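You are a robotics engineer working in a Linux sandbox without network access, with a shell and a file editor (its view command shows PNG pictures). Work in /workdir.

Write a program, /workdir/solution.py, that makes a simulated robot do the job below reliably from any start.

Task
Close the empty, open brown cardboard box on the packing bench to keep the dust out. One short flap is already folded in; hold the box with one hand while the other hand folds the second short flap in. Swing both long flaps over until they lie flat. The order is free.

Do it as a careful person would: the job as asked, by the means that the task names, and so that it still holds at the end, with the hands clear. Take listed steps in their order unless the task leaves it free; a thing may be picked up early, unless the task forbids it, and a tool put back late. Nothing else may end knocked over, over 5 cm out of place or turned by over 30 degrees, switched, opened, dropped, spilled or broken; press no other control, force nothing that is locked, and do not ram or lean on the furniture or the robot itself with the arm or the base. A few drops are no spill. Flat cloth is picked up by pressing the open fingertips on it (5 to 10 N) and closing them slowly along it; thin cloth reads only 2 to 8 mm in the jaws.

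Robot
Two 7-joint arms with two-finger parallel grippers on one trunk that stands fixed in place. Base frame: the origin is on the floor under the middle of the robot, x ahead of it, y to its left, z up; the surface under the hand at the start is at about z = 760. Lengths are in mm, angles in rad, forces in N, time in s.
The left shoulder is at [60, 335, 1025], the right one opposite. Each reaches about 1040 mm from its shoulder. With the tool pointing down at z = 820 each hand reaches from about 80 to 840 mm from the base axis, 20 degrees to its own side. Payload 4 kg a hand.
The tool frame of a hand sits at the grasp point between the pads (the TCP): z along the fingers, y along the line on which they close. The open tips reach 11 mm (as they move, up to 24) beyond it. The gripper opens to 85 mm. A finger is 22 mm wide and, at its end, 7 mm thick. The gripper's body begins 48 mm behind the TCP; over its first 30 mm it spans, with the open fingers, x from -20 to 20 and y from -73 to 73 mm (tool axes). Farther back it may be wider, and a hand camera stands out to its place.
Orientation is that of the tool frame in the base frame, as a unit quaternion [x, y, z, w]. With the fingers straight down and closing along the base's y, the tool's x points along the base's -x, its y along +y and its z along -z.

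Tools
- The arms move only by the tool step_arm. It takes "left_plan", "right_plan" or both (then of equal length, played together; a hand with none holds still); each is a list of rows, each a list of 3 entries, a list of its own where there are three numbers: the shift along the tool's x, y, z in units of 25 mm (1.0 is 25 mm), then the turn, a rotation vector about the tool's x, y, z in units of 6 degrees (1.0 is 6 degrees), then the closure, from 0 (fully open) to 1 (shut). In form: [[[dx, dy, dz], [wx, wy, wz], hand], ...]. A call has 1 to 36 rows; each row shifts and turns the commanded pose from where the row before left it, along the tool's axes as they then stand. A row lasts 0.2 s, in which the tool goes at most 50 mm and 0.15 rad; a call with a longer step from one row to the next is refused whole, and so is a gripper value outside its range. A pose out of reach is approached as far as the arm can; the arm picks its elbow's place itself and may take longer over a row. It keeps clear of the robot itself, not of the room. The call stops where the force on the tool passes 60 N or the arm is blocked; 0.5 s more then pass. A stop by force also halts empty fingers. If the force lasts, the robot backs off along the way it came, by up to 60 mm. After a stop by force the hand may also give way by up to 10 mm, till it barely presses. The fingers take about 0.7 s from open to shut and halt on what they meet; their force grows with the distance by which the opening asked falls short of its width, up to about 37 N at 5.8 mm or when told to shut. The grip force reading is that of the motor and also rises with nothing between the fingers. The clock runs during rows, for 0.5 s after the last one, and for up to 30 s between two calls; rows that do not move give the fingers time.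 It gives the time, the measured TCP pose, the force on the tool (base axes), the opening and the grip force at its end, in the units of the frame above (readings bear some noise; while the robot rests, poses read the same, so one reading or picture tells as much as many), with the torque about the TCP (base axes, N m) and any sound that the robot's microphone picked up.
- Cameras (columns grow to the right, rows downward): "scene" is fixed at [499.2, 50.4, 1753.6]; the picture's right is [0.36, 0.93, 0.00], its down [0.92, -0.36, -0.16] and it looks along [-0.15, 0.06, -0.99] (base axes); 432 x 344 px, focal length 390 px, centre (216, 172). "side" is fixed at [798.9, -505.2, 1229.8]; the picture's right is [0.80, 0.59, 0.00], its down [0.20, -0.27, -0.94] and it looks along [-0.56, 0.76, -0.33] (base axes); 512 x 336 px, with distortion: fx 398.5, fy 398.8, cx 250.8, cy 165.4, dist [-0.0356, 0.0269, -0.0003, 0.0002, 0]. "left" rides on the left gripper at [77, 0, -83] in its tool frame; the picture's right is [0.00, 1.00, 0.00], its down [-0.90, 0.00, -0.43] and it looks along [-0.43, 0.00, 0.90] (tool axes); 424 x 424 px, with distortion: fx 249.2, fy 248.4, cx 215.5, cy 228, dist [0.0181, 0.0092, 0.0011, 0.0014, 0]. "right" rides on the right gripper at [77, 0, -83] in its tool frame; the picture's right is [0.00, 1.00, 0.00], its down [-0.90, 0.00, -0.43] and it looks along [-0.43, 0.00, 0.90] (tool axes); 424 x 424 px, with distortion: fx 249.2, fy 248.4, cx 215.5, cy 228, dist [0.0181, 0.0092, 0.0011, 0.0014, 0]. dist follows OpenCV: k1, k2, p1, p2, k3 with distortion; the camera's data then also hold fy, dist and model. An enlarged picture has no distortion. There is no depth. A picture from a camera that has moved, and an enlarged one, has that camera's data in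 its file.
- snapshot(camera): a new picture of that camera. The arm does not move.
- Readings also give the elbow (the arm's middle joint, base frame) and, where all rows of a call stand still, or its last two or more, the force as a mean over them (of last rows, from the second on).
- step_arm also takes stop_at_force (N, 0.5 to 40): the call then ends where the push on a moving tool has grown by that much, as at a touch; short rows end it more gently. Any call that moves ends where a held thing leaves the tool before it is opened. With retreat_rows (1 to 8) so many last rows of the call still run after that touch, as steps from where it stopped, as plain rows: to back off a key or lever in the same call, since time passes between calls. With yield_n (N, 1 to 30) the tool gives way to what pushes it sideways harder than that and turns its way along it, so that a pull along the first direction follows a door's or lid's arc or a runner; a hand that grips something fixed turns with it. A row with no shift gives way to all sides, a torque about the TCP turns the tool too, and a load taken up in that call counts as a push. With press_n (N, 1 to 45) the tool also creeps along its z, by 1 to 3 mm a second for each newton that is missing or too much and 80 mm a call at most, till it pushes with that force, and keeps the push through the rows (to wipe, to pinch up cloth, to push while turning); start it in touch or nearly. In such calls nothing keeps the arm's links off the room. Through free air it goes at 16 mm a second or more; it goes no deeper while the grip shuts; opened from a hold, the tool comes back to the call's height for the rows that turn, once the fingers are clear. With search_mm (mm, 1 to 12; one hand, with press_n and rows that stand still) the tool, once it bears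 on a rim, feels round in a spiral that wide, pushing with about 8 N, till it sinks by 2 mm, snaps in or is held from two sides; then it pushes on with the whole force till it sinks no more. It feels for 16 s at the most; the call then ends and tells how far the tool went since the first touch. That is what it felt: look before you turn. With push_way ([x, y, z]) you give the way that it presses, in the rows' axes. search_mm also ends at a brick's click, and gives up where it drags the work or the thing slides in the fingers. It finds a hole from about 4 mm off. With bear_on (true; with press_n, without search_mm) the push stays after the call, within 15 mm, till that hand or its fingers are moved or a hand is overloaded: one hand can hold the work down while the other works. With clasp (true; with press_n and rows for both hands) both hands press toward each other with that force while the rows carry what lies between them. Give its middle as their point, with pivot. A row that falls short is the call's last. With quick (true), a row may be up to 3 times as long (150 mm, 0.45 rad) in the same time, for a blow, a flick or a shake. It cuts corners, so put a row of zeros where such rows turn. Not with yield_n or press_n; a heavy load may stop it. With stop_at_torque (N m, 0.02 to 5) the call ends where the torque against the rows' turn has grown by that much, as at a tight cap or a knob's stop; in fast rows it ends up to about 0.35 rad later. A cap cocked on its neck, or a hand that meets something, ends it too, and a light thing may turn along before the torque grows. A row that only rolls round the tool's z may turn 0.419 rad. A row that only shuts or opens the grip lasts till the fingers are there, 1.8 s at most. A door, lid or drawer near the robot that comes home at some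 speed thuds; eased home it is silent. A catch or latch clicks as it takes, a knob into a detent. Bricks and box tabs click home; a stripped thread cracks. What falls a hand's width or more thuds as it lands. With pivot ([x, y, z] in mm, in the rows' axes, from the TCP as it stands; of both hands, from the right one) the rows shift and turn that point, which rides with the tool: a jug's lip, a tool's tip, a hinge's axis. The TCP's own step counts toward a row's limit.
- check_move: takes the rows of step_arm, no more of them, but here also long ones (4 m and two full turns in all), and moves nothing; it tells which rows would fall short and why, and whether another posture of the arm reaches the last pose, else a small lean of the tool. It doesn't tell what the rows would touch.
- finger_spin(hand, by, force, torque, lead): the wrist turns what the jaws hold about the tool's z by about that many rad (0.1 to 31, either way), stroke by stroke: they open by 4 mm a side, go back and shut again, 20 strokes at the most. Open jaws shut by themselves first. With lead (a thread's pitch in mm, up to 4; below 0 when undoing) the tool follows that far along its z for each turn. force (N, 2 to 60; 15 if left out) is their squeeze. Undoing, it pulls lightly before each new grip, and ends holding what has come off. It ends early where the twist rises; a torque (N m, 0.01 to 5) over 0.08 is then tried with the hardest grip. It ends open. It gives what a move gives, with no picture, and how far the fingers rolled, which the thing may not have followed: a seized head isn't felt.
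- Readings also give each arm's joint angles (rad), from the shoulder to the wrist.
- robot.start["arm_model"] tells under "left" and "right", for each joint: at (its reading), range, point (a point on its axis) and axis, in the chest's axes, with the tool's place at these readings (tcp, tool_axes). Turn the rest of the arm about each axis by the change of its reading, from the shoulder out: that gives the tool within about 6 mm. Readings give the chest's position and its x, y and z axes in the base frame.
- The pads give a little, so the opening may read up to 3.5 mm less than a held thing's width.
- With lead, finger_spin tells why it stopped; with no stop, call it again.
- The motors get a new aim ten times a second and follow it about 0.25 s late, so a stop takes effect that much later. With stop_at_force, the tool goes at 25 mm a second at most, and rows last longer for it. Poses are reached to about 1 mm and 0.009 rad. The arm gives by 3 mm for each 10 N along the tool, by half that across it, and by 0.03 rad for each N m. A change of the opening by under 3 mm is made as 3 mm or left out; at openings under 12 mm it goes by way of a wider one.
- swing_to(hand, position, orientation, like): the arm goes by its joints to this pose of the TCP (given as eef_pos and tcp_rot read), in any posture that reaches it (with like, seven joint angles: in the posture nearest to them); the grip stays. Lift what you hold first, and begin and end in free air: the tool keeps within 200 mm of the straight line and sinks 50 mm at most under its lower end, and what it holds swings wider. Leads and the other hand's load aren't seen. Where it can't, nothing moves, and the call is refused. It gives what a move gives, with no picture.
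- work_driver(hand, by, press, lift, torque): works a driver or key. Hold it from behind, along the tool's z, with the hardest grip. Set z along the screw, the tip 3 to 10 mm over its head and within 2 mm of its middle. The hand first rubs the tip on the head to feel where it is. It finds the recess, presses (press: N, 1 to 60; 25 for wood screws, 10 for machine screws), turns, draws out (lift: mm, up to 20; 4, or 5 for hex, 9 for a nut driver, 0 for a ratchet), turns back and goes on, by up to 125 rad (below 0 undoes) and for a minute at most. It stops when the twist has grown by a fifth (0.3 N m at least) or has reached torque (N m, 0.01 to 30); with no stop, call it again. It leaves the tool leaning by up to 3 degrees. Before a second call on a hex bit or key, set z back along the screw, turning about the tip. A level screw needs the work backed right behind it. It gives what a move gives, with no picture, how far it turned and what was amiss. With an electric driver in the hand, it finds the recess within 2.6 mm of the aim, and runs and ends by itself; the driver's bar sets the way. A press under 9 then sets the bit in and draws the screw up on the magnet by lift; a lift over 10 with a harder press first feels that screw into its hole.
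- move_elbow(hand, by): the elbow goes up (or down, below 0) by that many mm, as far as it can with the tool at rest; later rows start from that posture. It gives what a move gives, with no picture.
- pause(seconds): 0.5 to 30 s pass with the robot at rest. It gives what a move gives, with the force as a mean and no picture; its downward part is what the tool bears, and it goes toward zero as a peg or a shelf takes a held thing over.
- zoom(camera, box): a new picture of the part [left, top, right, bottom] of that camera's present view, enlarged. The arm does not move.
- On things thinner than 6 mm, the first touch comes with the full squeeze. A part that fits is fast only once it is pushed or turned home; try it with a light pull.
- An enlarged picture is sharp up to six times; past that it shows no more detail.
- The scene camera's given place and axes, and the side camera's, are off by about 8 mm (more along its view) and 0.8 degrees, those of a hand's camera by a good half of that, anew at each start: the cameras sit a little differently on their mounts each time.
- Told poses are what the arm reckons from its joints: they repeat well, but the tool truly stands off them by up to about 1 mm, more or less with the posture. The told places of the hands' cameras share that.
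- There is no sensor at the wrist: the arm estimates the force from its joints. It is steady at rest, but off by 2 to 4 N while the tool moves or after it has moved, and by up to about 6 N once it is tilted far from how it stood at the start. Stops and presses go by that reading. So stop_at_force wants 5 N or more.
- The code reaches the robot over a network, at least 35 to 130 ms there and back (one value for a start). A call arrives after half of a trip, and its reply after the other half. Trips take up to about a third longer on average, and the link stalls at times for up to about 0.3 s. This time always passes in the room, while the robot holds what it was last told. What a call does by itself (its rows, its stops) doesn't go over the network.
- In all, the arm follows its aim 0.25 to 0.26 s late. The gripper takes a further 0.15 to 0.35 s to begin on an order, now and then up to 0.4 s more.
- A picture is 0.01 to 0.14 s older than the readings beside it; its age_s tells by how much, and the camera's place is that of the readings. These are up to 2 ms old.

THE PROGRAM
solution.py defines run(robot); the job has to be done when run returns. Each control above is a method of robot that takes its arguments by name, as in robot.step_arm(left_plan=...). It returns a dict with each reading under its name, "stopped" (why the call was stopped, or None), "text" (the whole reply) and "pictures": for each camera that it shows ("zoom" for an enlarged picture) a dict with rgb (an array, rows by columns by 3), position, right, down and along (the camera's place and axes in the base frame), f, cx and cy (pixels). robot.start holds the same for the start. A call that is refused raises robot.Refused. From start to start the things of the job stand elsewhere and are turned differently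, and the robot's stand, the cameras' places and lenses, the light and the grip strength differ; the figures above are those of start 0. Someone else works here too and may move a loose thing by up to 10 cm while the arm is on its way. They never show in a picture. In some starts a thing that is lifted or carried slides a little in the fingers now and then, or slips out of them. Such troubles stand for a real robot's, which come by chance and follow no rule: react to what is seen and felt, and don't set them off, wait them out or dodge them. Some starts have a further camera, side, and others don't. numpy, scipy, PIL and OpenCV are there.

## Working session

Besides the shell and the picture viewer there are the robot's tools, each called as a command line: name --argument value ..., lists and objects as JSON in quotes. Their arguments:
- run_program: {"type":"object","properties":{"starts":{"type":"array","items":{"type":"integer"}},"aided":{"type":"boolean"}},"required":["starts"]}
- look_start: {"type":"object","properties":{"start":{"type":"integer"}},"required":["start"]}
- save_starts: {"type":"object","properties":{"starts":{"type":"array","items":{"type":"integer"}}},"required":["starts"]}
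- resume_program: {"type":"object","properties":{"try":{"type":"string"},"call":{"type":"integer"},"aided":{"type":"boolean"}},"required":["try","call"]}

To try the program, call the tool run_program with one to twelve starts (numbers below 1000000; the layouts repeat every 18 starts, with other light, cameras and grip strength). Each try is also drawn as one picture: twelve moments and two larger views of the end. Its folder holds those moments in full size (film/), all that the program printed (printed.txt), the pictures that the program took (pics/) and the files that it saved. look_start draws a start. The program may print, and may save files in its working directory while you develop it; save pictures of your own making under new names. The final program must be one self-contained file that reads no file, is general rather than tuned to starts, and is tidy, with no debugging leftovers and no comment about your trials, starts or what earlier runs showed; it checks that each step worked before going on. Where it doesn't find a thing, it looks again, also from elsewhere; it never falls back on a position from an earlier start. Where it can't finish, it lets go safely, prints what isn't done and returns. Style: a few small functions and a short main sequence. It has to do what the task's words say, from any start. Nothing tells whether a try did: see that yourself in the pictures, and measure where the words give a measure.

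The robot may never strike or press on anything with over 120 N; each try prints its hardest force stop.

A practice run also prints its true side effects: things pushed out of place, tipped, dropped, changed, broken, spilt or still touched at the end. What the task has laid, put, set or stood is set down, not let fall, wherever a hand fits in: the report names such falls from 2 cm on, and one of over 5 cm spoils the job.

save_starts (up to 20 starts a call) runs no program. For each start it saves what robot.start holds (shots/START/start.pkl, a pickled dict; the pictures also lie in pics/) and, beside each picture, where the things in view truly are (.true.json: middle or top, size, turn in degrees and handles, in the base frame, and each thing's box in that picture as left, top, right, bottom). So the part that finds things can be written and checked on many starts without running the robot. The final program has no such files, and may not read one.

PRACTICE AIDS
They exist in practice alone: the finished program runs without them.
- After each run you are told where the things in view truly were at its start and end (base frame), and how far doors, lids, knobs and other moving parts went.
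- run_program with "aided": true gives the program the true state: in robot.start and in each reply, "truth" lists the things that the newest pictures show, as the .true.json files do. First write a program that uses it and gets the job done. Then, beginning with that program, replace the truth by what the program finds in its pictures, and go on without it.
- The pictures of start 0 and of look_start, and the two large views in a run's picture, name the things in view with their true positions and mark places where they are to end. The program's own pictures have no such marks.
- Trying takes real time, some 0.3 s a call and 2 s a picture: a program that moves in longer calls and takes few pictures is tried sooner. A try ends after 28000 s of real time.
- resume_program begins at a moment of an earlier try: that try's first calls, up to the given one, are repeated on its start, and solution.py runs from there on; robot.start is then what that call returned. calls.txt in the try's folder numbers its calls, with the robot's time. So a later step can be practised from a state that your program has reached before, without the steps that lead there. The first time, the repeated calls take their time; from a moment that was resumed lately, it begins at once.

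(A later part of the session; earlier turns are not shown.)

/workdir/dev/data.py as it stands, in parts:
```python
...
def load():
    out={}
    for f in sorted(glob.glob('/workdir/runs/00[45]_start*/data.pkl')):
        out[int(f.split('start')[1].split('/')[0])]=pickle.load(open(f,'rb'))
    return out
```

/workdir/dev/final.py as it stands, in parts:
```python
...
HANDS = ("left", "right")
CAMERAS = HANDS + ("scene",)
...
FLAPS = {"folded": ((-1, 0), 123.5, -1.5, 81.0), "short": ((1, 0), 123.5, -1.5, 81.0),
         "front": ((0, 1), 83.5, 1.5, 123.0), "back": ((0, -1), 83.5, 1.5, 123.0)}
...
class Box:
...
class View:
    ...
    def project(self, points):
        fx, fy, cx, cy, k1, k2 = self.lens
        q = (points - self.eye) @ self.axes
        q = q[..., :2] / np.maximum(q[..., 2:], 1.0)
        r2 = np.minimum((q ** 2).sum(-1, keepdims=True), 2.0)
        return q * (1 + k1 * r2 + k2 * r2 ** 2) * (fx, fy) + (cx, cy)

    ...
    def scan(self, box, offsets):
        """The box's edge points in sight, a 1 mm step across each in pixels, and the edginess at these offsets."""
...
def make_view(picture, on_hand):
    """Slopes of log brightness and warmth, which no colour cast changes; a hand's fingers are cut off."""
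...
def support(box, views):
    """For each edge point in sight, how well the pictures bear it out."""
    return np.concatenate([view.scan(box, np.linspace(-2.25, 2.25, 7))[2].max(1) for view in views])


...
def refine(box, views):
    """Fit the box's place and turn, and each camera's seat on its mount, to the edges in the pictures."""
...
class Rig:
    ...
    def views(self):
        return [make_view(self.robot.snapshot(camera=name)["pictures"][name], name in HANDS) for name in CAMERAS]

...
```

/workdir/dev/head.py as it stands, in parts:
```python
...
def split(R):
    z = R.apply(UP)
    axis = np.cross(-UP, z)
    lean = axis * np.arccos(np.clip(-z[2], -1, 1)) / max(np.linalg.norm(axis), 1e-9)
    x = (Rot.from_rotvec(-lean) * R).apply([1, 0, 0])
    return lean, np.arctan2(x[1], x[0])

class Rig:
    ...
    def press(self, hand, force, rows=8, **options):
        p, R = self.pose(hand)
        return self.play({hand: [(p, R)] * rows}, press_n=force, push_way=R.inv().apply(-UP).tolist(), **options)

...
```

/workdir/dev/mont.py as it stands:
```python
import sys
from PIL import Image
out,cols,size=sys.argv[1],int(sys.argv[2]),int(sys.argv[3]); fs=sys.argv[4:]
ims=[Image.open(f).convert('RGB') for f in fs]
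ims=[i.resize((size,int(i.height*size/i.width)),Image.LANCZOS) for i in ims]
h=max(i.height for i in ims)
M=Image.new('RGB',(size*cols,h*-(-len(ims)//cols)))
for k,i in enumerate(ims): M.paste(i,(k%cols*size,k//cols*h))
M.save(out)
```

View /workdir/runs/007_start23/film.png

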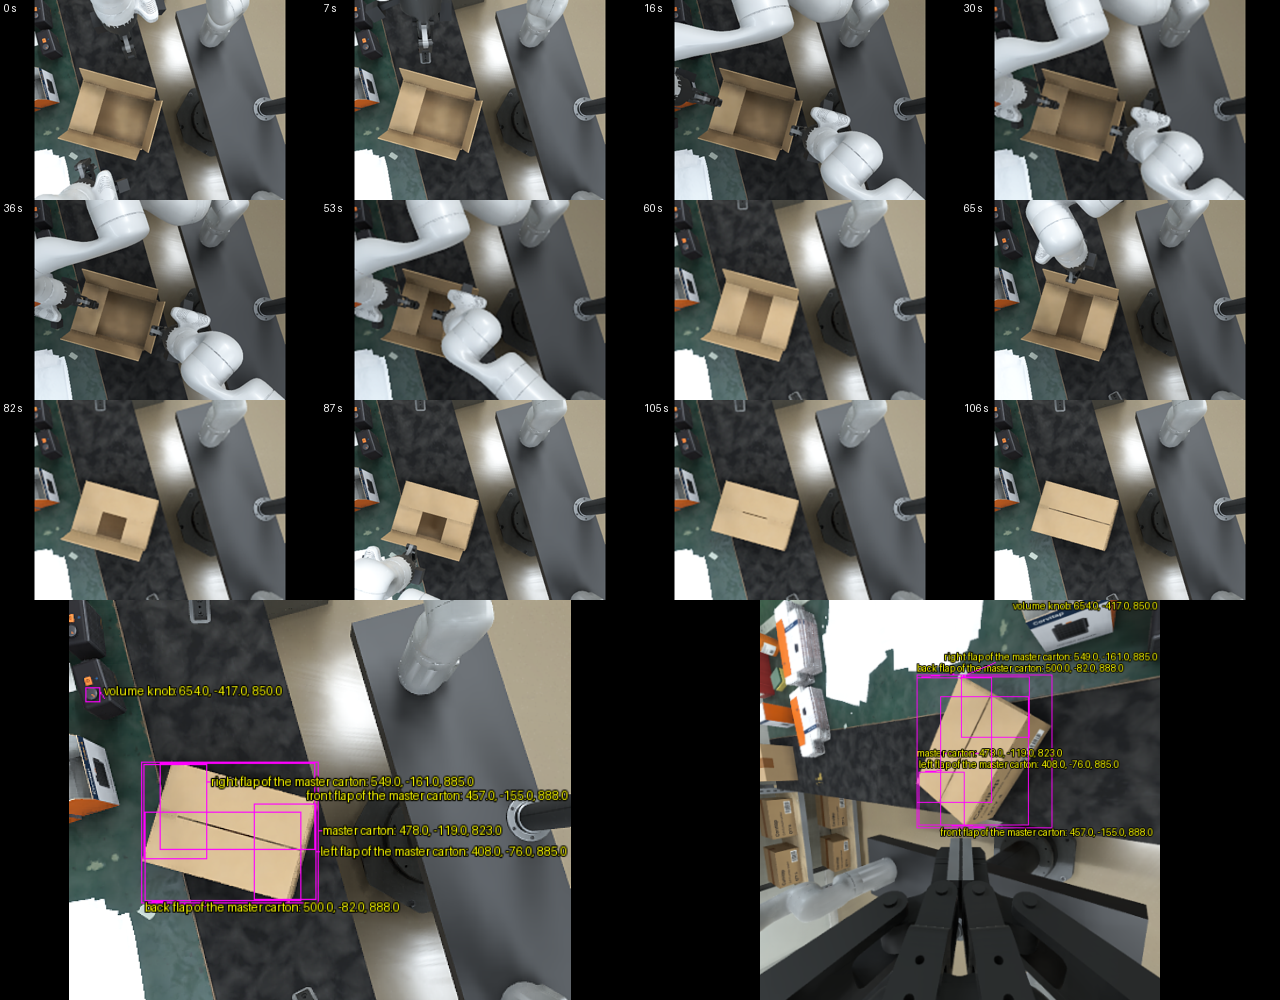

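run_program --starts '[100,101,102,103,104,105,106,107,108,109,110,111]'

```text
start 100: the program ran to its end; ended at 103 s after 60 calls; force stops 0; side effects: none; picture: runs/008_start100/film.png
truly, at the start (base frame, mm): master carton middle [461.0, 63.0, 823.0], turned 71.0 degrees; left flap of the master carton middle [417.0, -66.0, 924.0], turned to 108.0 degrees (shut 0.0, open 108.0); front flap of the master carton middle [552.0, 32.0, 927.0], turned to 108.0 degrees (shut 0.0, open 108.0); back flap of the master carton middle [370.0, 94.0, 927.0], turned to 108.0 degrees (shut 0.0, open 108.0); right flap of the master carton middle [487.0, 141.0, 885.0], turned to -0.0 degrees (shut 0.0, open 108.0); right dust flap middle [771.0, -232.0, 894.0], turned to 90.0 degrees (shut 0.0, open 90.0); tuck flap middle [803.0, -288.0, 952.0], turned to 12.0 degrees (shut 90.0, open 0.0); carton lid middle [805.0, -288.0, 911.0], turned to 90.0 degrees (shut 0.0, open 90.0)
truly, at the end (base frame, mm): master carton middle [460.0, 58.0, 823.0], turned 71.0 degrees; left flap of the master carton middle [433.0, -20.0, 885.0], turned to -0.0 degrees (shut 0.0, open 108.0); front flap of the master carton middle [500.0, 44.0, 888.0], turned to -0.0 degrees (shut 0.0, open 108.0); back flap of the master carton middle [419.0, 72.0, 888.0], turned to -0.0 degrees (shut 0.0, open 108.0); right flap of the master carton middle [486.0, 136.0, 885.0], turned to -0.0 degrees (shut 0.0, open 108.0)
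truly, parts that move: left flap of the master carton turns from 0 (shut) to 108 (open) degrees: 108 at the start, -0 to 108 on the way, -0 at the end; front flap of the master carton turns from 0 (shut) to 108 (open) degrees: 108 at the start, -0 to 108.1 on the way, -0 at the end; back flap of the master carton turns from 0 (shut) to 108 (open) degrees: 108 at the start, -0 to 108.1 on the way, -0 at the end; right flap of the master carton turns from 0 (shut) to 108 (open) degrees: -0 at the start, -0 to -0 on the way, -0 at the end; right dust flap turns from 0 (shut) to 90 (open) degrees: 90 at the start, 90 to 90 on the way, 90 at the end; tuck flap turns from 90 (shut) to 0 (open) degrees: 12 at the start, 12 to 12 on the way, 12 at the end; carton lid turns from 0 (shut) to 90 (open) degrees: 90 at the start, 90 to 90 on the way, 90 at the end; left dust flap turns from 0 (shut) to 90 (open) degrees: 90 at the start, 90 to 90 on the way, 90 at the end
The box is closed.

start 101: the program ran to its end; ended at 103 s after 60 calls; force stops 0; side effects: none; picture: runs/008_start101/film.png
truly, at the start (base frame, mm): master carton middle [507.0, -169.0, 823.0], turned 85.0 degrees; left flap of the master carton middle [496.0, -305.0, 924.0], turned to 108.0 degrees (shut 0.0, open 108.0); front flap of the master carton middle [603.0, -177.0, 927.0], turned to 108.0 degrees (shut 0.0, open 108.0); back flap of the master carton middle [411.0, -161.0, 927.0], turned to 108.0 degrees (shut 0.0, open 108.0); right flap of the master carton middle [514.0, -87.0, 885.0], turned to -0.0 degrees (shut 0.0, open 108.0); volume knob middle [663.0, -487.0, 850.0], turned to 60.0 degrees (shut 0.0, open 120.0); power key middle [657.0, -394.0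, 846.0], slid to -0.0 (shut 0.0, open 2.0); volume knob middle [654.0, -367.0, 850.0], turned to 60.0 degrees (shut 0.0, open 120.0); power key middle [661.0, -514.0, 846.0], slid to -0.0 (shut 0.0, open 2.0); carrying strap middle [658.0, -436.0, 809.0], turned to -0.0 degrees (shut 0.0, open 180.0); volume knob middle [665.0, -607.0, 850.0], turned to 60.0 degrees (shut 0.0, open 120.0); portable speaker middle [655.0, -392.0, 802.0], turned -86.0 degrees; portable speaker middle [660.0, -512.0, 802.0], turned -96.0 degrees; carrying strap middle [655.0, -556.0, 809.0], turned to -0.0 degrees (shut 0.0, open 180.0); left dust flap middle [723.0, -294.0, 894.0], turned to 90.0 degrees (shut 0.0, open 90.0); tuck flap middle [753.0, -238.0, 952.0], turned to 12.0 degrees (shut 90.0, open 0.0)
truly, at the end (base frame, mm): master carton middle [507.0, -174.0, 823.0], turned 85.0 degrees; left flap of the master carton middle [500.0, -256.0, 885.0], turned to -0.0 degrees (shut 0.0, open 108.0); front flap of the master carton middle [549.0, -178.0, 888.0], turned to -0.0 degrees (shut 0.0, open 108.0); back flap of the master carton middle [465.0, -171.0, 888.0], turned to -0.0 degrees (shut 0.0, open 108.0); right flap of the master carton middle [514.0, -92.0, 885.0], turned to -0.0 degrees (shut 0.0, open 108.0); volume knob middle [654.0, -367.0, 850.0], turned to 60.0 degrees (shut 0.0, open 120.0); power key middle [657.0, -394.0, 846.0], slid to -0.0 (shut 0.0, open 2.0); volume knob middle [663.0, -487.0, 850.0], turned to 60.0 degrees (shut 0.0, open 120.0); left dust flap middle [723.0, -294.0, 894.0], turned to 90.0 degrees (shut 0.0, open 90.0); tuck flap middle [753.0, -238.0, 952.0], turned to 12.0 degrees (shut 90.0, open 0.0)
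truly, parts that move: left flap of the master carton turns from 0 (shut) to 108 (open) degrees: 108 at the start, -0 to 108 on the way, -0 at the end; front flap of the master carton turns from 0 (shut) to 108 (open) degrees: 108 at the start, -0 to 108.1 on the way, -0 at the end; back flap of the master carton turns from 0 (shut) to 108 (open) degrees: 108 at the start, -0 to 108.1 on the way, -0 at the end; right flap of the master carton turns from 0 (shut) to 108 (open) degrees: -0 at the start, -0 to -0 on the way, -0 at the end; volume knob turns from 0 (shut) to 120 (open) degrees: 60 at the start, 60 to 60 on the way, 60 at the end; power key slides from 0 (shut) to 2 (open) mm: -0 at the start, -0 to -0 on the way, -0 at the end; volume knob turns from 0 (shut) to 120 (open) degrees: 60 at the start, 60 to 60 on the way, 60 at the end; carrying strap turns from 0 (shut) to 180 (open) degrees: -0 at the start, -0 to -0 on the way, -0 at the end
The box is closed.

start 102: the program ran to its end; ended at 106 s after 60 calls; force stops 0; side effects: none; picture: runs/008_start102/film.png
truly, at the start (base frame, mm): master carton middle [481.0, 13.0, 823.0], turned -78.0 degrees; left flap of the master carton middle [452.0, 146.0, 924.0], turned to 108.0 degrees (shut 0.0, open 108.0); front flap of the master carton middle [387.0, -8.0, 927.0], turned to 108.0 degrees (shut 0.0, open 108.0); back flap of the master carton middle [575.0, 33.0, 927.0], turned to 108.0 degrees (shut 0.0, open 108.0); right flap of the master carton middle [499.0, -68.0, 885.0], turned to -0.0 degrees (shut 0.0, open 108.0); right dust flap middle [721.0, -232.0, 894.0], turned to 90.0 degrees (shut 0.0, open 90.0); tuck flap middle [753.0, -288.0, 952.0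], turned to 12.0 degrees (shut 90.0, open 0.0); carton lid middle [755.0, -288.0, 911.0], turned to 90.0 degrees (shut 0.0, open 90.0); right dust flap middle [795.0, -225.0, 894.0], turned to 90.0 degrees (shut 0.0, open 90.0); speaker carton middle [720.0, -288.0, 819.0], turned 91.0 degrees; volume knob middle [654.0, -417.0, 850.0], turned to 60.0 degrees (shut 0.0, open 120.0); tuck flap middle [829.0, -280.0, 952.0], turned to 12.0 degrees (shut 90.0, open 0.0); power key middle [657.0, -444.0, 846.0], slid to -0.0 (shut 0.0, open 2.0); carton lid middle [830.0, -280.0, 911.0], turned to 90.0 degrees (shut 0.0, open 90.0)
truly, at the end (base frame, mm): master carton middle [481.0, 16.0, 823.0], turned -78.0 degrees; left flap of the master carton middle [464.0, 97.0, 885.0], turned to -0.0 degrees (shut 0.0, open 108.0); front flap of the master carton middle [440.0, 7.0, 888.0], turned to -0.0 degrees (shut 0.0, open 108.0); back flap of the master carton middle [523.0, 25.0, 888.0], turned to -0.0 degrees (shut 0.0, open 108.0); right flap of the master carton middle [499.0, -64.0, 885.0], turned to -0.0 degrees (shut 0.0, open 108.0); tuck flap middle [753.0, -288.0, 952.0], turned to 12.0 degrees (shut 90.0, open 0.0)
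truly, parts that move: left flap of the master carton turns from 0 (shut) to 108 (open) degrees: 108 at the start, -0 to 108 on the way, -0 at the end; front flap of the master carton turns from 0 (shut) to 108 (open) degrees: 108 at the start, -0 to 108.1 on the way, -0 at the end; back flap of the master carton turns from 0 (shut) to 108 (open) degrees: 108 at the start, -0 to 108.1 on the way, -0 at the end; right flap of the master carton turns from 0 (shut) to 108 (open) degrees: -0 at the start, -0 to -0 on the way, -0 at the end; right dust flap turns from 0 (shut) to 90 (open) degrees: 90 at the start, 90 to 90 on the way, 90 at the end; tuck flap turns from 90 (shut) to 0 (open) degrees: 12 at the start, 12 to 12 on the way, 12 at the end; carton lid turns from 0 (shut) to 90 (open) degrees: 90 at the start, 90 to 90 on the way, 90 at the end; right dust flap turns from 0 (shut) to 90 (open) degrees: 90 at the start, 90 to 90 on the way, 90 at the end
The box is closed.

start 103: the program ran to its end; ended at 104 s after 60 calls; force stops 0; side effects: none; picture: runs/008_start103/film.png
truly, at the start (base frame, mm): master carton middle [416.0, 144.0, 823.0], turned 6.0 degrees; left flap of the master carton middle [281.0, 130.0, 924.0], turned to 108.0 degrees (shut 0.0, open 108.0); front flap of the master carton middle [426.0, 48.0, 927.0], turned to 108.0 degrees (shut 0.0, open 108.0); back flap of the master carton middle [406.0, 240.0, 927.0], turned to 108.0 degrees (shut 0.0, open 108.0); right flap of the master carton middle [498.0, 152.0, 885.0], turned to -0.0 degrees (shut 0.0, open 108.0); right dust flap middle [721.0, -232.0, 894.0], turned to 90.0 degrees (shut 0.0, open 90.0); scrap of tape middle [683.0, -27.0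, 760.0], turned -48.0 degrees; tuck flap middle [753.0, -287.0, 952.0], turned to 12.0 degrees (shut 90.0, open 0.0); carton lid middle [755.0, -287.0, 911.0], turned to 90.0 degrees (shut 0.0, open 90.0); right dust flap middle [795.0, -225.0, 894.0], turned to 90.0 degrees (shut 0.0, open 90.0); left dust flap middle [723.0, -344.0, 894.0], turned to 90.0 degrees (shut 0.0, open 90.0); speaker carton middle [721.0, -288.0, 819.0], turned 91.0 degrees; tuck flap middle [829.0, -280.0, 952.0], turned to 12.0 degrees (shut 90.0, open 0.0)
truly, at the end (base frame, mm): master carton middle [409.0, 142.0, 823.0], turned 6.0 degrees; left flap of the master carton middle [327.0, 134.0, 885.0], turned to -0.0 degrees (shut 0.0, open 108.0); front flap of the master carton middle [414.0, 100.0, 888.0], turned to -0.0 degrees (shut 0.0, open 108.0); back flap of the master carton middle [405.0, 185.0, 888.0], turned to -0.0 degrees (shut 0.0, open 108.0); right flap of the master carton middle [492.0, 151.0, 885.0], turned to -0.0 degrees (shut 0.0, open 108.0)
truly, parts that move: left flap of the master carton turns from 0 (shut) to 108 (open) degrees: 108 at the start, -0 to 108 on the way, -0 at the end; front flap of the master carton turns from 0 (shut) to 108 (open) degrees: 108 at the start, -0 to 108.1 on the way, -0 at the end; back flap of the master carton turns from 0 (shut) to 108 (open) degrees: 108 at the start, -0 to 108.1 on the way, -0 at the end; right flap of the master carton turns from 0 (shut) to 108 (open) degrees: -0 at the start, -0 to -0 on the way, -0 at the end; right dust flap turns from 0 (shut) to 90 (open) degrees: 90 at the start, 90 to 90 on the way, 90 at the end; tuck flap turns from 90 (shut) to 0 (open) degrees: 12 at the start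, 12 to 12 on the way, 12 at the end; carton lid turns from 0 (shut) to 90 (open) degrees: 90 at the start, 90 to 90 on the way, 90 at the end; right dust flap turns from 0 (shut) to 90 (open) degrees: 90 at the start, 90 to 90 on the way, 90 at the end
The box is closed.

start 104: the program ran to its end; ended at 107 s after 60 calls; force stops 0; side effects: none; picture: runs/008_start104/film.png
truly, at the start (base frame, mm): master carton middle [527.0, -131.0, 823.0], turned -85.0 degrees; left flap of the master carton middle [516.0, 5.0, 924.0], turned to 108.0 degrees (shut 0.0, open 108.0); front flap of the master carton middle [431.0, -139.0, 927.0], turned to 108.0 degrees (shut 0.0, open 108.0); back flap of the master carton middle [623.0, -123.0, 927.0], turned to 108.0 degrees (shut 0.0, open 108.0); right flap of the master carton middle [534.0, -213.0, 885.0], turned to -0.0 degrees (shut 0.0, open 108.0)
truly, at the end (base frame, mm): master carton middle [527.0, -128.0, 823.0], turned -86.0 degrees; left flap of the master carton middle [521.0, -45.0, 885.0], turned to -0.0 degrees (shut 0.0, open 108.0); front flap of the master carton middle [485.0, -131.0, 888.0], turned to -0.0 degrees (shut 0.0, open 108.0); back flap of the master carton middle [569.0, -124.0, 888.0], turned to -0.0 degrees (shut 0.0, open 108.0); right flap of the master carton middle [533.0, -210.0, 885.0], turned to -0.0 degrees (shut 0.0, open 108.0); volume knob middle [704.0, -367.0, 850.0], turned to 60.0 degrees (shut 0.0, open 120.0)
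truly, parts that move: left flap of the master carton turns from 0 (shut) to 108 (open) degrees: 108 at the start, -0 to 108 on the way, -0 at the end; front flap of the master carton turns from 0 (shut) to 108 (open) degrees: 108 at the start, -0 to 108.1 on the way, -0 at the end; back flap of the master carton turns from 0 (shut) to 108 (open) degrees: 108 at the start, -0 to 108.1 on the way, -0 at the end; right flap of the master carton turns from 0 (shut) to 108 (open) degrees: -0 at the start, -0 to -0 on the way, -0 at the end; volume knob turns from 0 (shut) to 120 (open) degrees: 60 at the start, 60 to 60 on the way, 60 at the end; right dust flap turns from 0 (shut) to 90 (open) degrees: 90 at the start, 90 to 90 on the way, 90 at the end; left dust flap turns from 0 (shut) to 90 (open) degrees: 90 at the start, 90 to 90 on the way, 90 at the end; tuck flap turns from 90 (shut) to 0 (open) degrees: 12 at the start, 12 to 12 on the way, 12 at the end
The box is closed.

start 105: the program ran to its end; ended at 101 s after 60 calls; force stops 0; side effects: none; picture: runs/008_start105/film.png
truly, at the start (base frame, mm): master carton middle [586.0, -136.0, 823.0], turned 47.0 degrees; left flap of the master carton middle [493.0, -236.0, 924.0], turned to 108.0 degrees (shut 0.0, open 108.0); front flap of the master carton middle [656.0, -202.0, 927.0], turned to 108.0 degrees (shut 0.0, open 108.0); back flap of the master carton middle [516.0, -70.0, 927.0], turned to 108.0 degrees (shut 0.0, open 108.0); right flap of the master carton middle [642.0, -76.0, 885.0], turned to -0.0 degrees (shut 0.0, open 108.0); volume knob middle [754.0, -467.0, 850.0], turned to 60.0 degrees (shut 0.0, open 120.0); power key middle [757.0, -494.0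, 846.0], slid to -0.0 (shut 0.0, open 2.0)
truly, at the end (base frame, mm): master carton middle [584.0, -138.0, 823.0], turned 47.0 degrees; left flap of the master carton middle [528.0, -198.0, 885.0], turned to -0.0 degrees (shut 0.0, open 108.0); front flap of the master carton middle [615.0, -167.0, 888.0], turned to -0.0 degrees (shut 0.0, open 108.0); back flap of the master carton middle [553.0, -109.0, 888.0], turned to -0.0 degrees (shut 0.0, open 108.0); right flap of the master carton middle [641.0, -78.0, 885.0], turned to -0.0 degrees (shut 0.0, open 108.0)
truly, parts that move: left flap of the master carton turns from 0 (shut) to 108 (open) degrees: 108 at the start, -0 to 108 on the way, -0 at the end; front flap of the master carton turns from 0 (shut) to 108 (open) degrees: 108 at the start, -0 to 108.1 on the way, -0 at the end; back flap of the master carton turns from 0 (shut) to 108 (open) degrees: 108 at the start, -0 to 108.1 on the way, -0 at the end; right flap of the master carton turns from 0 (shut) to 108 (open) degrees: -0 at the start, -0 to -0 on the way, -0 at the end; volume knob turns from 0 (shut) to 120 (open) degrees: 60 at the start, 60 to 60 on the way, 60 at the end; power key slides from 0 (shut) to 2 (open) mm: -0 at the start, -0 to -0 on the way, -0 at the end; right dust flap turns from 0 (shut) to 90 (open) degrees: 90 at the start, 90 to 90 on the way, 90 at the end; right dust flap turns from 0 (shut) to 90 (open) degrees: 90 at the start, 90 to 90 on the way, 90 at the end
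The box is closed.

start 106: the program ran to its end; ended at 99 s after 60 calls; force stops 0; side effects: none; picture: runs/008_start106/film.png
truly, at the start (base frame, mm): master carton middle [609.0, -178.0, 823.0], turned -48.0 degrees; left flap of the master carton middle [518.0, -76.0, 924.0], turned to 108.0 degrees (shut 0.0, open 108.0); front flap of the master carton middle [537.0, -242.0, 927.0], turned to 108.0 degrees (shut 0.0, open 108.0); back flap of the master carton middle [681.0, -114.0, 927.0], turned to 108.0 degrees (shut 0.0, open 108.0); right flap of the master carton middle [664.0, -240.0, 885.0], turned to -0.0 degrees (shut 0.0, open 108.0)
truly, at the end (base frame, mm): master carton middle [604.0, -173.0, 823.0], turned -48.0 degrees; left flap of the master carton middle [550.0, -111.0, 885.0], turned to -0.0 degrees (shut 0.0, open 108.0); front flap of the master carton middle [573.0, -201.0, 888.0], turned to -0.0 degrees (shut 0.0, open 108.0); back flap of the master carton middle [636.0, -145.0, 888.0], turned to -0.0 degrees (shut 0.0, open 108.0); right flap of the master carton middle [659.0, -235.0, 885.0], turned to -0.0 degrees (shut 0.0, open 108.0)
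truly, parts that move: left flap of the master carton turns from 0 (shut) to 108 (open) degrees: 108 at the start, -0 to 108 on the way, -0 at the end; front flap of the master carton turns from 0 (shut) to 108 (open) degrees: 108 at the start, -0 to 108.1 on the way, -0 at the end; back flap of the master carton turns from 0 (shut) to 108 (open) degrees: 108 at the start, -0 to 108.1 on the way, -0 at the end; right flap of the master carton turns from 0 (shut) to 108 (open) degrees: -0 at the start, -0 to -0 on the way, -0 at the end; right dust flap turns from 0 (shut) to 90 (open) degrees: 90 at the start, 90 to 90 on the way, 90 at the end; tuck flap turns from 90 (shut) to 0 (open) degrees: 12 at the start, 12 to 12 on the way, 12 at the end; left dust flap turns from 0 (shut) to 90 (open) degrees: 90 at the start, 90 to 90 on the way, 90 at the end; carton lid turns from 0 (shut) to 90 (open) degrees: 90 at the start, 90 to 90 on the way, 90 at the end
The box is closed.

start 107: the program ran to its end; ended at 101 s after 60 calls; force stops 0; side effects: none; picture: runs/008_start107/film.png
truly, at the start (base frame, mm): master carton middle [538.0, 22.0, 823.0], turned -8.0 degrees; left flap of the master carton middle [403.0, 41.0, 924.0], turned to 108.0 degrees (shut 0.0, open 108.0); front flap of the master carton middle [524.0, -73.0, 927.0], turned to 108.0 degrees (shut 0.0, open 108.0); back flap of the master carton middle [552.0, 117.0, 927.0], turned to 108.0 degrees (shut 0.0, open 108.0); right flap of the master carton middle [620.0, 10.0, 885.0], turned to -0.0 degrees (shut 0.0, open 108.0); right dust flap middle [821.0, -232.0, 894.0], turned to 90.0 degrees (shut 0.0, open 90.0)
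truly, at the end (base frame, mm): master carton middle [534.0, 22.0, 823.0], turned -8.0 degrees; left flap of the master carton middle [452.0, 34.0, 885.0], turned to -0.0 degrees (shut 0.0, open 108.0); front flap of the master carton middle [528.0, -20.0, 888.0], turned to -0.0 degrees (shut 0.0, open 108.0); back flap of the master carton middle [540.0, 64.0, 888.0], turned to -0.0 degrees (shut 0.0, open 108.0); right flap of the master carton middle [616.0, 10.0, 885.0], turned to -0.0 degrees (shut 0.0, open 108.0)
truly, parts that move: left flap of the master carton turns from 0 (shut) to 108 (open) degrees: 108 at the start, -0 to 108 on the way, -0 at the end; front flap of the master carton turns from 0 (shut) to 108 (open) degrees: 108 at the start, -0 to 108.1 on the way, -0 at the end; back flap of the master carton turns from 0 (shut) to 108 (open) degrees: 108 at the start, -0 to 108.1 on the way, -0 at the end; right flap of the master carton turns from 0 (shut) to 108 (open) degrees: -0 at the start, -0 to -0 on the way, -0 at the end; right dust flap turns from 0 (shut) to 90 (open) degrees: 90 at the start, 90 to 90 on the way, 90 at the end; right dust flap turns from 0 (shut) to 90 (open) degrees: 90 at the start, 90 to 90 on the way, 90 at the end; right dust flap turns from 0 (shut) to 90 (open) degrees: 90 at the start, 90 to 90 on the way, 90 at the end; tuck flap turns from 90 (shut) to 0 (open) degrees: 12 at the start, 12 to 12 on the way, 12 at the end
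The box is closed.

start 108: the program ran to its end; ended at 105 s after 60 calls; force stops 0; side effects: none; picture: runs/008_start108/film.png
truly, at the start (base frame, mm): master carton middle [486.0, 44.0, 823.0], turned -103.0 degrees; left flap of the master carton middle [516.0, 177.0, 924.0], turned to 108.0 degrees (shut 0.0, open 108.0); front flap of the master carton middle [392.0, 65.0, 927.0], turned to 108.0 degrees (shut 0.0, open 108.0); back flap of the master carton middle [580.0, 23.0, 927.0], turned to 108.0 degrees (shut 0.0, open 108.0); right flap of the master carton middle [468.0, -37.0, 885.0], turned to -0.0 degrees (shut 0.0, open 108.0)
truly, at the end (base frame, mm): master carton middle [489.0, 53.0, 823.0], turned -103.0 degrees; left flap of the master carton middle [507.0, 133.0, 885.0], turned to -0.0 degrees (shut 0.0, open 108.0); front flap of the master carton middle [448.0, 62.0, 888.0], turned to -0.0 degrees (shut 0.0, open 108.0); back flap of the master carton middle [531.0, 43.0, 888.0], turned to -0.0 degrees (shut 0.0, open 108.0); right flap of the master carton middle [471.0, -28.0, 885.0], turned to -0.0 degrees (shut 0.0, open 108.0)
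truly, parts that move: left flap of the master carton turns from 0 (shut) to 108 (open) degrees: 108 at the start, -0 to 108 on the way, -0 at the end; front flap of the master carton turns from 0 (shut) to 108 (open) degrees: 108 at the start, -0 to 108.1 on the way, -0 at the end; back flap of the master carton turns from 0 (shut) to 108 (open) degrees: 108 at the start, -0 to 108.1 on the way, -0 at the end; right flap of the master carton turns from 0 (shut) to 108 (open) degrees: -0 at the start, -0 to -0 on the way, -0 at the end; tuck flap turns from 90 (shut) to 0 (open) degrees: 12 at the start, 12 to 12 on the way, 12 at the end; right dust flap turns from 0 (shut) to 90 (open) degrees: 90 at the start, 90 to 90 on the way, 90 at the end; right dust flap turns from 0 (shut) to 90 (open) degrees: 90 at the start, 90 to 90 on the way, 90 at the end; right dust flap turns from 0 (shut) to 90 (open) degrees: 90 at the start, 90 to 90 on the way, 90 at the end
The box is closed.

start 109: the program ran to its end; ended at 99 s after 60 calls; force stops 0; side effects: none; picture: runs/008_start109/film.png
truly, at the start (base frame, mm): master carton middle [525.0, 129.0, 823.0], turned -85.0 degrees; left flap of the master carton middle [513.0, 265.0, 924.0], turned to 108.0 degrees (shut 0.0, open 108.0); front flap of the master carton middle [429.0, 120.0, 927.0], turned to 108.0 degrees (shut 0.0, open 108.0); back flap of the master carton middle [621.0, 138.0, 927.0], turned to 108.0 degrees (shut 0.0, open 108.0); right flap of the master carton middle [532.0, 47.0, 885.0], turned to -0.0 degrees (shut 0.0, open 108.0); scrap of tape middle [608.0, 523.0, 760.0], turned -65.0 degrees; near dust flap middle [582.0, 682.0, 804.0], turned to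 0.0 degrees (shut -60.0, open 90.0); scrap of tape middle [683.0, -27.0, 760.0], turned -48.0 degrees; tuck flap middle [510.0, 761.0, 804.0], turned to -0.0 degrees (shut -60.0, open 90.0); right dust flap middle [721.0, -232.0, 894.0], turned to 90.0 degrees (shut 0.0, open 90.0)
truly, at the end (base frame, mm): master carton middle [525.0, 135.0, 823.0], turned -85.0 degrees; left flap of the master carton middle [518.0, 217.0, 885.0], turned to -0.0 degrees (shut 0.0, open 108.0); front flap of the master carton middle [483.0, 131.0, 888.0], turned to -0.0 degrees (shut 0.0, open 108.0); back flap of the master carton middle [568.0, 138.0, 888.0], turned to -0.0 degrees (shut 0.0, open 108.0); right flap of the master carton middle [533.0, 52.0, 885.0], turned to -0.0 degrees (shut 0.0, open 108.0); right dust flap middle [721.0, -232.0, 894.0], turned to 90.0 degrees (shut 0.0, open 90.0)
truly, parts that move: left flap of the master carton turns from 0 (shut) to 108 (open) degrees: 108 at the start, -0 to 108 on the way, -0 at the end; front flap of the master carton turns from 0 (shut) to 108 (open) degrees: 108 at the start, -0 to 108.1 on the way, -0 at the end; back flap of the master carton turns from 0 (shut) to 108 (open) degrees: 108 at the start, -0 to 108.1 on the way, -0 at the end; right flap of the master carton turns from 0 (shut) to 108 (open) degrees: -0 at the start, -0 to -0 on the way, -0 at the end; near dust flap turns from -60 (shut) to 90 (open) degrees: 0 at the start, 0 to 0 on the way, 0 at the end; tuck flap turns from -60 (shut) to 90 (open) degrees: -0 at the start, -0 to -0 on the way, -0 at the end; right dust flap turns from 0 (shut) to 90 (open) degrees: 90 at the start, 90 to 90 on the way, 90 at the end; tuck flap turns from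 90 (shut) to 0 (open) degrees: 12 at the start, 12 to 12 on the way, 12 at the end
The box is closed.

start 110: the program ran to its end; ended at 102 s after 60 calls; force stops 0; side effects: none; picture: runs/008_start110/film.png
truly, at the start (base frame, mm): master carton middle [502.0, -6.0, 823.0], turned 13.0 degrees; left flap of the master carton middle [369.0, -36.0, 924.0], turned to 108.0 degrees (shut 0.0, open 108.0); front flap of the master carton middle [523.0, -100.0, 927.0], turned to 108.0 degrees (shut 0.0, open 108.0); back flap of the master carton middle [481.0, 88.0, 927.0], turned to 108.0 degrees (shut 0.0, open 108.0); right flap of the master carton middle [582.0, 12.0, 885.0], turned to -0.0 degrees (shut 0.0, open 108.0)
truly, at the end (base frame, mm): master carton middle [494.0, -7.0, 823.0], turned 13.0 degrees; left flap of the master carton middle [414.0, -26.0, 885.0], turned to -0.0 degrees (shut 0.0, open 108.0); front flap of the master carton middle [504.0, -49.0, 888.0], turned to -0.0 degrees (shut 0.0, open 108.0); back flap of the master carton middle [485.0, 34.0, 888.0], turned to -0.0 degrees (shut 0.0, open 108.0); right flap of the master carton middle [575.0, 11.0, 885.0], turned to -0.0 degrees (shut 0.0, open 108.0)
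truly, parts that move: left flap of the master carton turns from 0 (shut) to 108 (open) degrees: 108 at the start, -0 to 108 on the way, -0 at the end; front flap of the master carton turns from 0 (shut) to 108 (open) degrees: 108 at the start, -0 to 108.1 on the way, -0 at the end; back flap of the master carton turns from 0 (shut) to 108 (open) degrees: 108 at the start, -0 to 108.1 on the way, -0 at the end; right flap of the master carton turns from 0 (shut) to 108 (open) degrees: -0 at the start, -0 to -0 on the way, -0 at the end; right dust flap turns from 0 (shut) to 90 (open) degrees: 90 at the start, 90 to 90 on the way, 90 at the end; right dust flap turns from 0 (shut) to 90 (open) degrees: 90 at the start, 90 to 90 on the way, 90 at the end; tuck flap turns from 90 (shut) to 0 (open) degrees: 12 at the start, 12 to 12 on the way, 12 at the end; carton lid turns from 0 (shut) to 90 (open) degrees: 90 at the start, 90 to 90 on the way, 90 at the end
The box is closed.

start 111: the program ran to its end; ended at 98 s after 60 calls; force stops 0; side effects: none; picture: runs/008_start111/film.png
truly, at the start (base frame, mm): master carton middle [537.0, -83.0, 823.0], turned 33.0 degrees; left flap of the master carton middle [423.0, -157.0, 924.0], turned to 108.0 degrees (shut 0.0, open 108.0); front flap of the master carton middle [589.0, -164.0, 927.0], turned to 108.0 degrees (shut 0.0, open 108.0); back flap of the master carton middle [485.0, -2.0, 927.0], turned to 108.0 degrees (shut 0.0, open 108.0); right flap of the master carton middle [606.0, -38.0, 885.0], turned to -0.0 degrees (shut 0.0, open 108.0)
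truly, at the end (base frame, mm): master carton middle [534.0, -86.0, 823.0], turned 33.0 degrees; left flap of the master carton middle [464.0, -130.0, 885.0], turned to -0.0 degrees (shut 0.0, open 108.0); front flap of the master carton middle [557.0, -121.0, 888.0], turned to -0.0 degrees (shut 0.0, open 108.0); back flap of the master carton middle [511.0, -50.0, 888.0], turned to -0.0 degrees (shut 0.0, open 108.0); right flap of the master carton middle [603.0, -41.0, 885.0], turned to -0.0 degrees (shut 0.0, open 108.0); tuck flap middle [803.0, -338.0, 952.0], turned to 12.0 degrees (shut 90.0, open 0.0)
truly, parts that move: left flap of the master carton turns from 0 (shut) to 108 (open) degrees: 108 at the start, -0 to 108 on the way, -0 at the end; front flap of the master carton turns from 0 (shut) to 108 (open) degrees: 108 at the start, -0 to 108.1 on the way, -0 at the end; back flap of the master carton turns from 0 (shut) to 108 (open) degrees: 108 at the start, -0 to 108.1 on the way, -0 at the end; right flap of the master carton turns from 0 (shut) to 108 (open) degrees: -0 at the start, -0 to -0 on the way, -0 at the end; right dust flap turns from 0 (shut) to 90 (open) degrees: 90 at the start, 90 to 90 on the way, 90 at the end; right dust flap turns from 0 (shut) to 90 (open) degrees: 90 at the start, 90 to 90 on the way, 90 at the end; tuck flap turns from 90 (shut) to 0 (open) degrees: 12 at the start, 12 to 12 on the way, 12 at the end; carton lid turns from 0 (shut) to 90 (open) degrees: 90 at the start, 90 to 90 on the way, 90 at the end
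The box is closed.
```

```bash
cd /workdir; cat > dev/stats.py <<'EOF'
import re,sys,glob,numpy as np
for f in sorted(glob.glob(sys.argv[1]+'/log.txt')):
    L=open(f).read().splitlines()
    seen=[l.split()[-1] for l in L if l.startswith('# seen')]
    ang=[re.findall(r'\[([^\]]*)\]',l)[1].split() for l in L if l.startswith('# seen')][-1]
    hold=[];press=[];H=None;mid=[]
    for l in L:
        if l.startswith('#'): continue
        m=re.findall(r"\('([lr])', (\[[^\]]*\]), (\[[^\]]*\]), ([-\d.]+), ([-\d.]+)\)",l); S={a:(eval(b),eval(c),float(d),float(e)) for a,b,c,d,e in m}
        h=re.search(r"\} \{'(l|r)",l).group(1)
        if 'bear_on' in l: H=h; hold.append(f"{S[h][2]:.0f}/{S[h][3]:.0f}"+('!' if 'stopped' in l else ''))
        elif 'press_n' in l:
            press.append(f"{S[h][0][2]:.1f}/{S[h][1][2]:.0f}")
            if len(press)==1: mid=(H,S[H][1][2],S[H][3])
    print(f.split('/')[1],'sup',min(seen),'end',*ang,'| hold',*hold,'| after fold',*mid,'| press',*press,'| nofollow',sum('False' in l for l in L if 'can_follow' in l))
EOF
python dev/stats.py 'runs/008_*'; python dev/mont.py /tmp/a.png 4 400 $(for s in 100 101 102 103 104 105 106 107 108 109 110 111; do ls runs/008_start$s/film/* | sed -n '6p'; done); ls runs/008_start100/film runs/008_start100/pics | head -50
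```

```text
008_start100 sup 0.8 end 0. 3. 6. 6. | hold 68/5 66/16 62/15 | after fold l 16.0 15.3 | press 911.1/10 913.8/10 914.8/10 | nofollow 0
008_start101 sup 0.8 end 0. 0. 0. 0. | hold 71/8 67/9 67/20 | after fold l 15.1 20.1 | press 912.3/10 913.6/9 913.5/10 | nofollow 0
008_start102 sup 0.8 end 0. 3. 6. 9. | hold 69/10 67/14 66/26 | after fold r 16.2 26.7 | press 911.7/10 913.6/11 914.9/10 | nofollow 0
008_start103 sup 0.77 end 0. 3. 3. 6. | hold 68/5 66/12 64/17 | after fold r 16.0 17.3 | press 911.2/12 913.5/10 913.6/11 | nofollow 0
008_start104 sup 0.84 end 0. 0. 0. 0. | hold 68/6 65/12 62/18 | after fold r 15.5 17.4 | press 912.3/10 913.3/10 914.5/10 | nofollow 0
008_start105 sup 0.78 end 0. 0. 6. 3. | hold 68/9 65/10 63/16 | after fold l 15.1 15.0 | press 911.0/10 914.2/10 914.6/10 | nofollow 0
008_start106 sup 0.84 end 0. 0. 0. 3. | hold 68/6 66/13 63/17 | after fold r 15.7 16.6 | press 910.0/10 913.7/9 915.6/9 | nofollow 0
008_start107 sup 0.76 end 0. 3. 0. 0. | hold 68/5 66/11 63/16 | after fold r 15.5 16.3 | press 911.7/10 913.7/10 914.3/10 | nofollow 0
008_start108 sup 0.82 end 0. 0. 0. 0. | hold 68/7 66/15 63/18 | after fold r 15.3 17.9 | press 911.4/11 912.8/10 914.7/11 | nofollow 0
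008_start109 sup 0.69 end 0. 3. 6. 6. | hold 68/8 66/12 66/23 | after fold r 15.3 17.9 | press 912.2/9 913.8/10 914.9/9 | nofollow 0
008_start110 sup 0.81 end 0. 0. 0. 0. | hold 68/6 66/20 62/20 | after fold l 16.4 20.3 | press 911.2/10 912.9/10 914.0/10 | nofollow 0
008_start111 sup 0.77 end 0. 3. 6. 3. | hold 68/6 64/8 61/14 | after fold l 15.9 12.7 | press 910.0/10 913.7/10 913.6/10 | nofollow 0
runs/008_start100/film:
00_0s.png
01_6s.png
02_12s.png
03_26s.png
04_32s.png
05_48s.png
06_53s.png
07_60s.png
08_79s.png
09_84s.png
10_103s.png
11_103s.png

runs/008_start100/pics:
000_left.json
000_left.png
000_right.json
000_right.png
000_scene.json
000_scene.png
000_side.json
000_side.png
003_left.json
003_left.png
004_right.json
004_right.png
005_scene.json
005_scene.png
010_left.json
010_left.png
011_right.json
011_right.png
012_scene.json
012_scene.png
023_left.json
023_left.png
024_right.json
024_right.png
025_scene.json
025_scene.png
037_left.json
037_left.png
038_right.json
038_right.png
039_scene.json
039_scene.png
042_left.json
042_left.png
043_right.json
```

View /tmp/a.png

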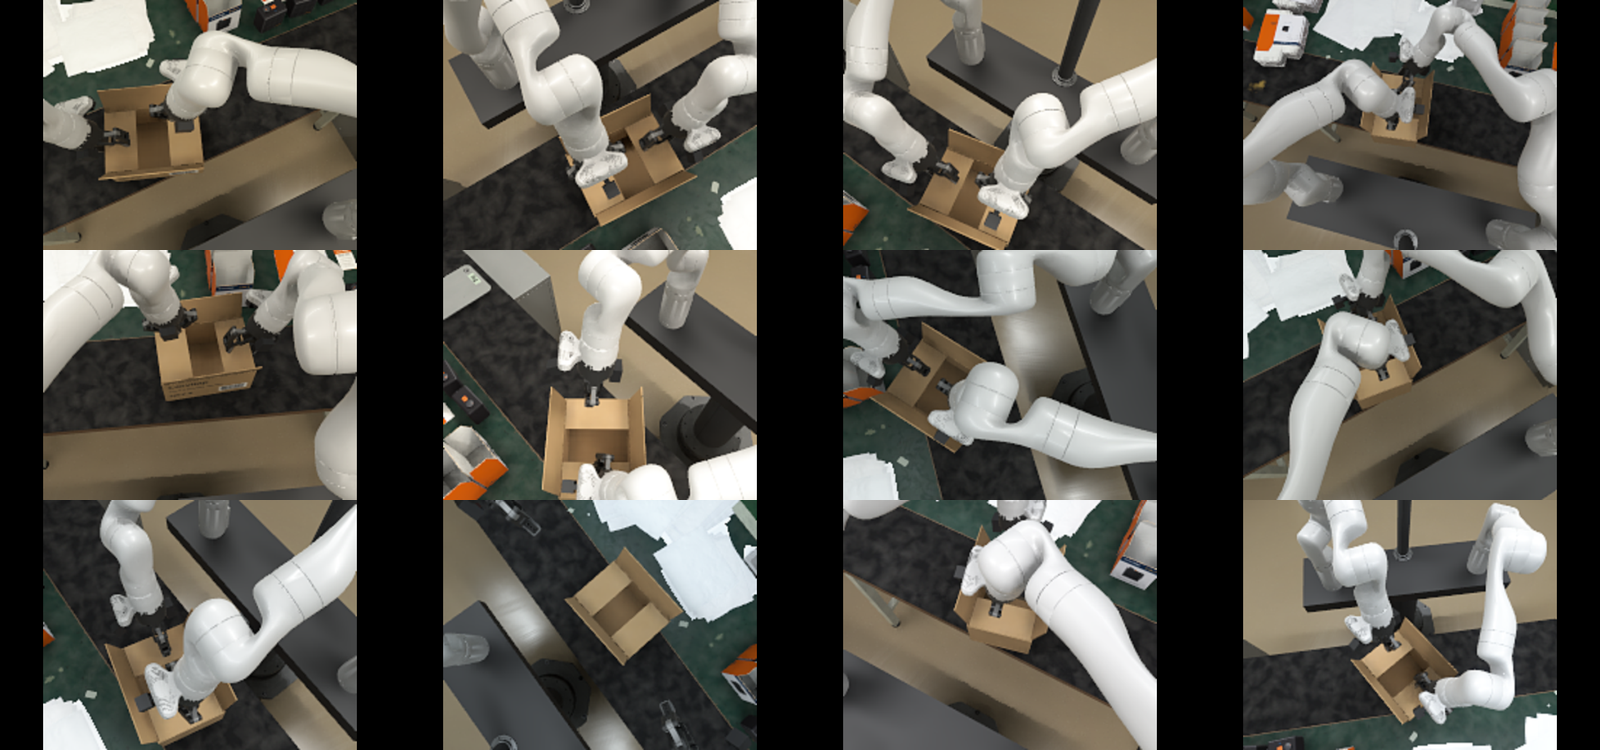

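```bash
cd /workdir; grep -h "# seen" runs/008_start109/log.txt; grep -h "# seen" runs/008_start107/log.txt | head -3; cd dev; cat > t8.py <<'EOF'
import pickle,sys,re
from final import *
def looks(run):
    P=pickle.load(open(run+'/views.pkl','rb')); out=[]
    for p,l in zip(P,[l for l in open(run+'/log.txt') if l.startswith('# seen')]):
        c,y,a=re.match(r'# seen \[([^\]]*)\] (\S+) \[([^\]]*)\]',l).groups()
        out.append((p,Box(np.array(c.split(),float),np.radians(float(y)),dict(zip(FLAPS,np.radians(np.array(a.split(),float)))))))
    return out
def overlay(pic,view,box,s=1.5):
    im=cv2.resize(pic['rgb'],None,fx=s,fy=s,interpolation=cv2.INTER_CUBIC)
    pts,_,st=view.scan(box,np.linspace(-2.25,2.25,7))
    for p,v in zip(view.project(pts),st.max(1)):
        cv2.circle(im,tuple(np.round((p+.5)*s-.5).astype(int)),2,(0,255,0) if v>.5 else (255,0,0),-1)
    return im[:480,:630]
if __name__=='__main__':
    rows=[]
    for s,i in ((109,2),(109,1),(107,2)):
        p,b=looks(f'../runs/008_start{s}')[i]; b,V=refine(b,[make_view(p[n],n in HANDS) for n in CAMERAS])
        rows.append(np.hstack([overlay(p[n],v,b) for n,v in zip(CAMERAS,V)])); print([round(support(b,[v]).mean(),2) for v in V])
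    cv2.imwrite('/tmp/a.png',np.vstack(rows)[...,::-1])
EOF
python t8.py
```

```text
# seen [522.2 127.  886.5] 275.0 [  3. 108. 108. 108.] 578 0.85
# seen [521.  129.2 886.5] 275.1 [  3. 108. 108. 108.] 295 0.83
# seen [519.5 134.3 885.8] 274.5 [  3. 108. 108. 108.] 191 0.69
# seen [522.4 133.5 885.8] 275.0 [  0.   3. 108. 108.] 615 0.86
# seen [524.4 136.8 885.8] 274.9 [  0.   3. 108. 108.] 428 0.88
# seen [521.9 133.9 885.8] 275.2 [  0.   3.   9. 108.] 503 0.84
# seen [523.5 134.8 885.8] 275.4 [  0.   3.   9. 108.] 287 0.84
# seen [522.7 133.4 885.8] 274.9 [0. 3. 6. 6.] 402 0.87
# seen [541.2  17.5 886.5] 351.7 [  0. 108. 108. 108.] 588 0.85
# seen [540.3  22.2 886.5] 351.9 [  0. 108. 108. 108.] 297 0.81
# seen [535.7  23.  886.4] 351.7 [  0. 108. 108. 108.] 227 0.76
[np.float64(0.81), np.float64(0.38), np.float64(0.79)]
[np.float64(0.84), np.float64(0.83), np.float64(0.82)]
[np.float64(0.75), np.float64(0.78), np.float64(0.54)]
```

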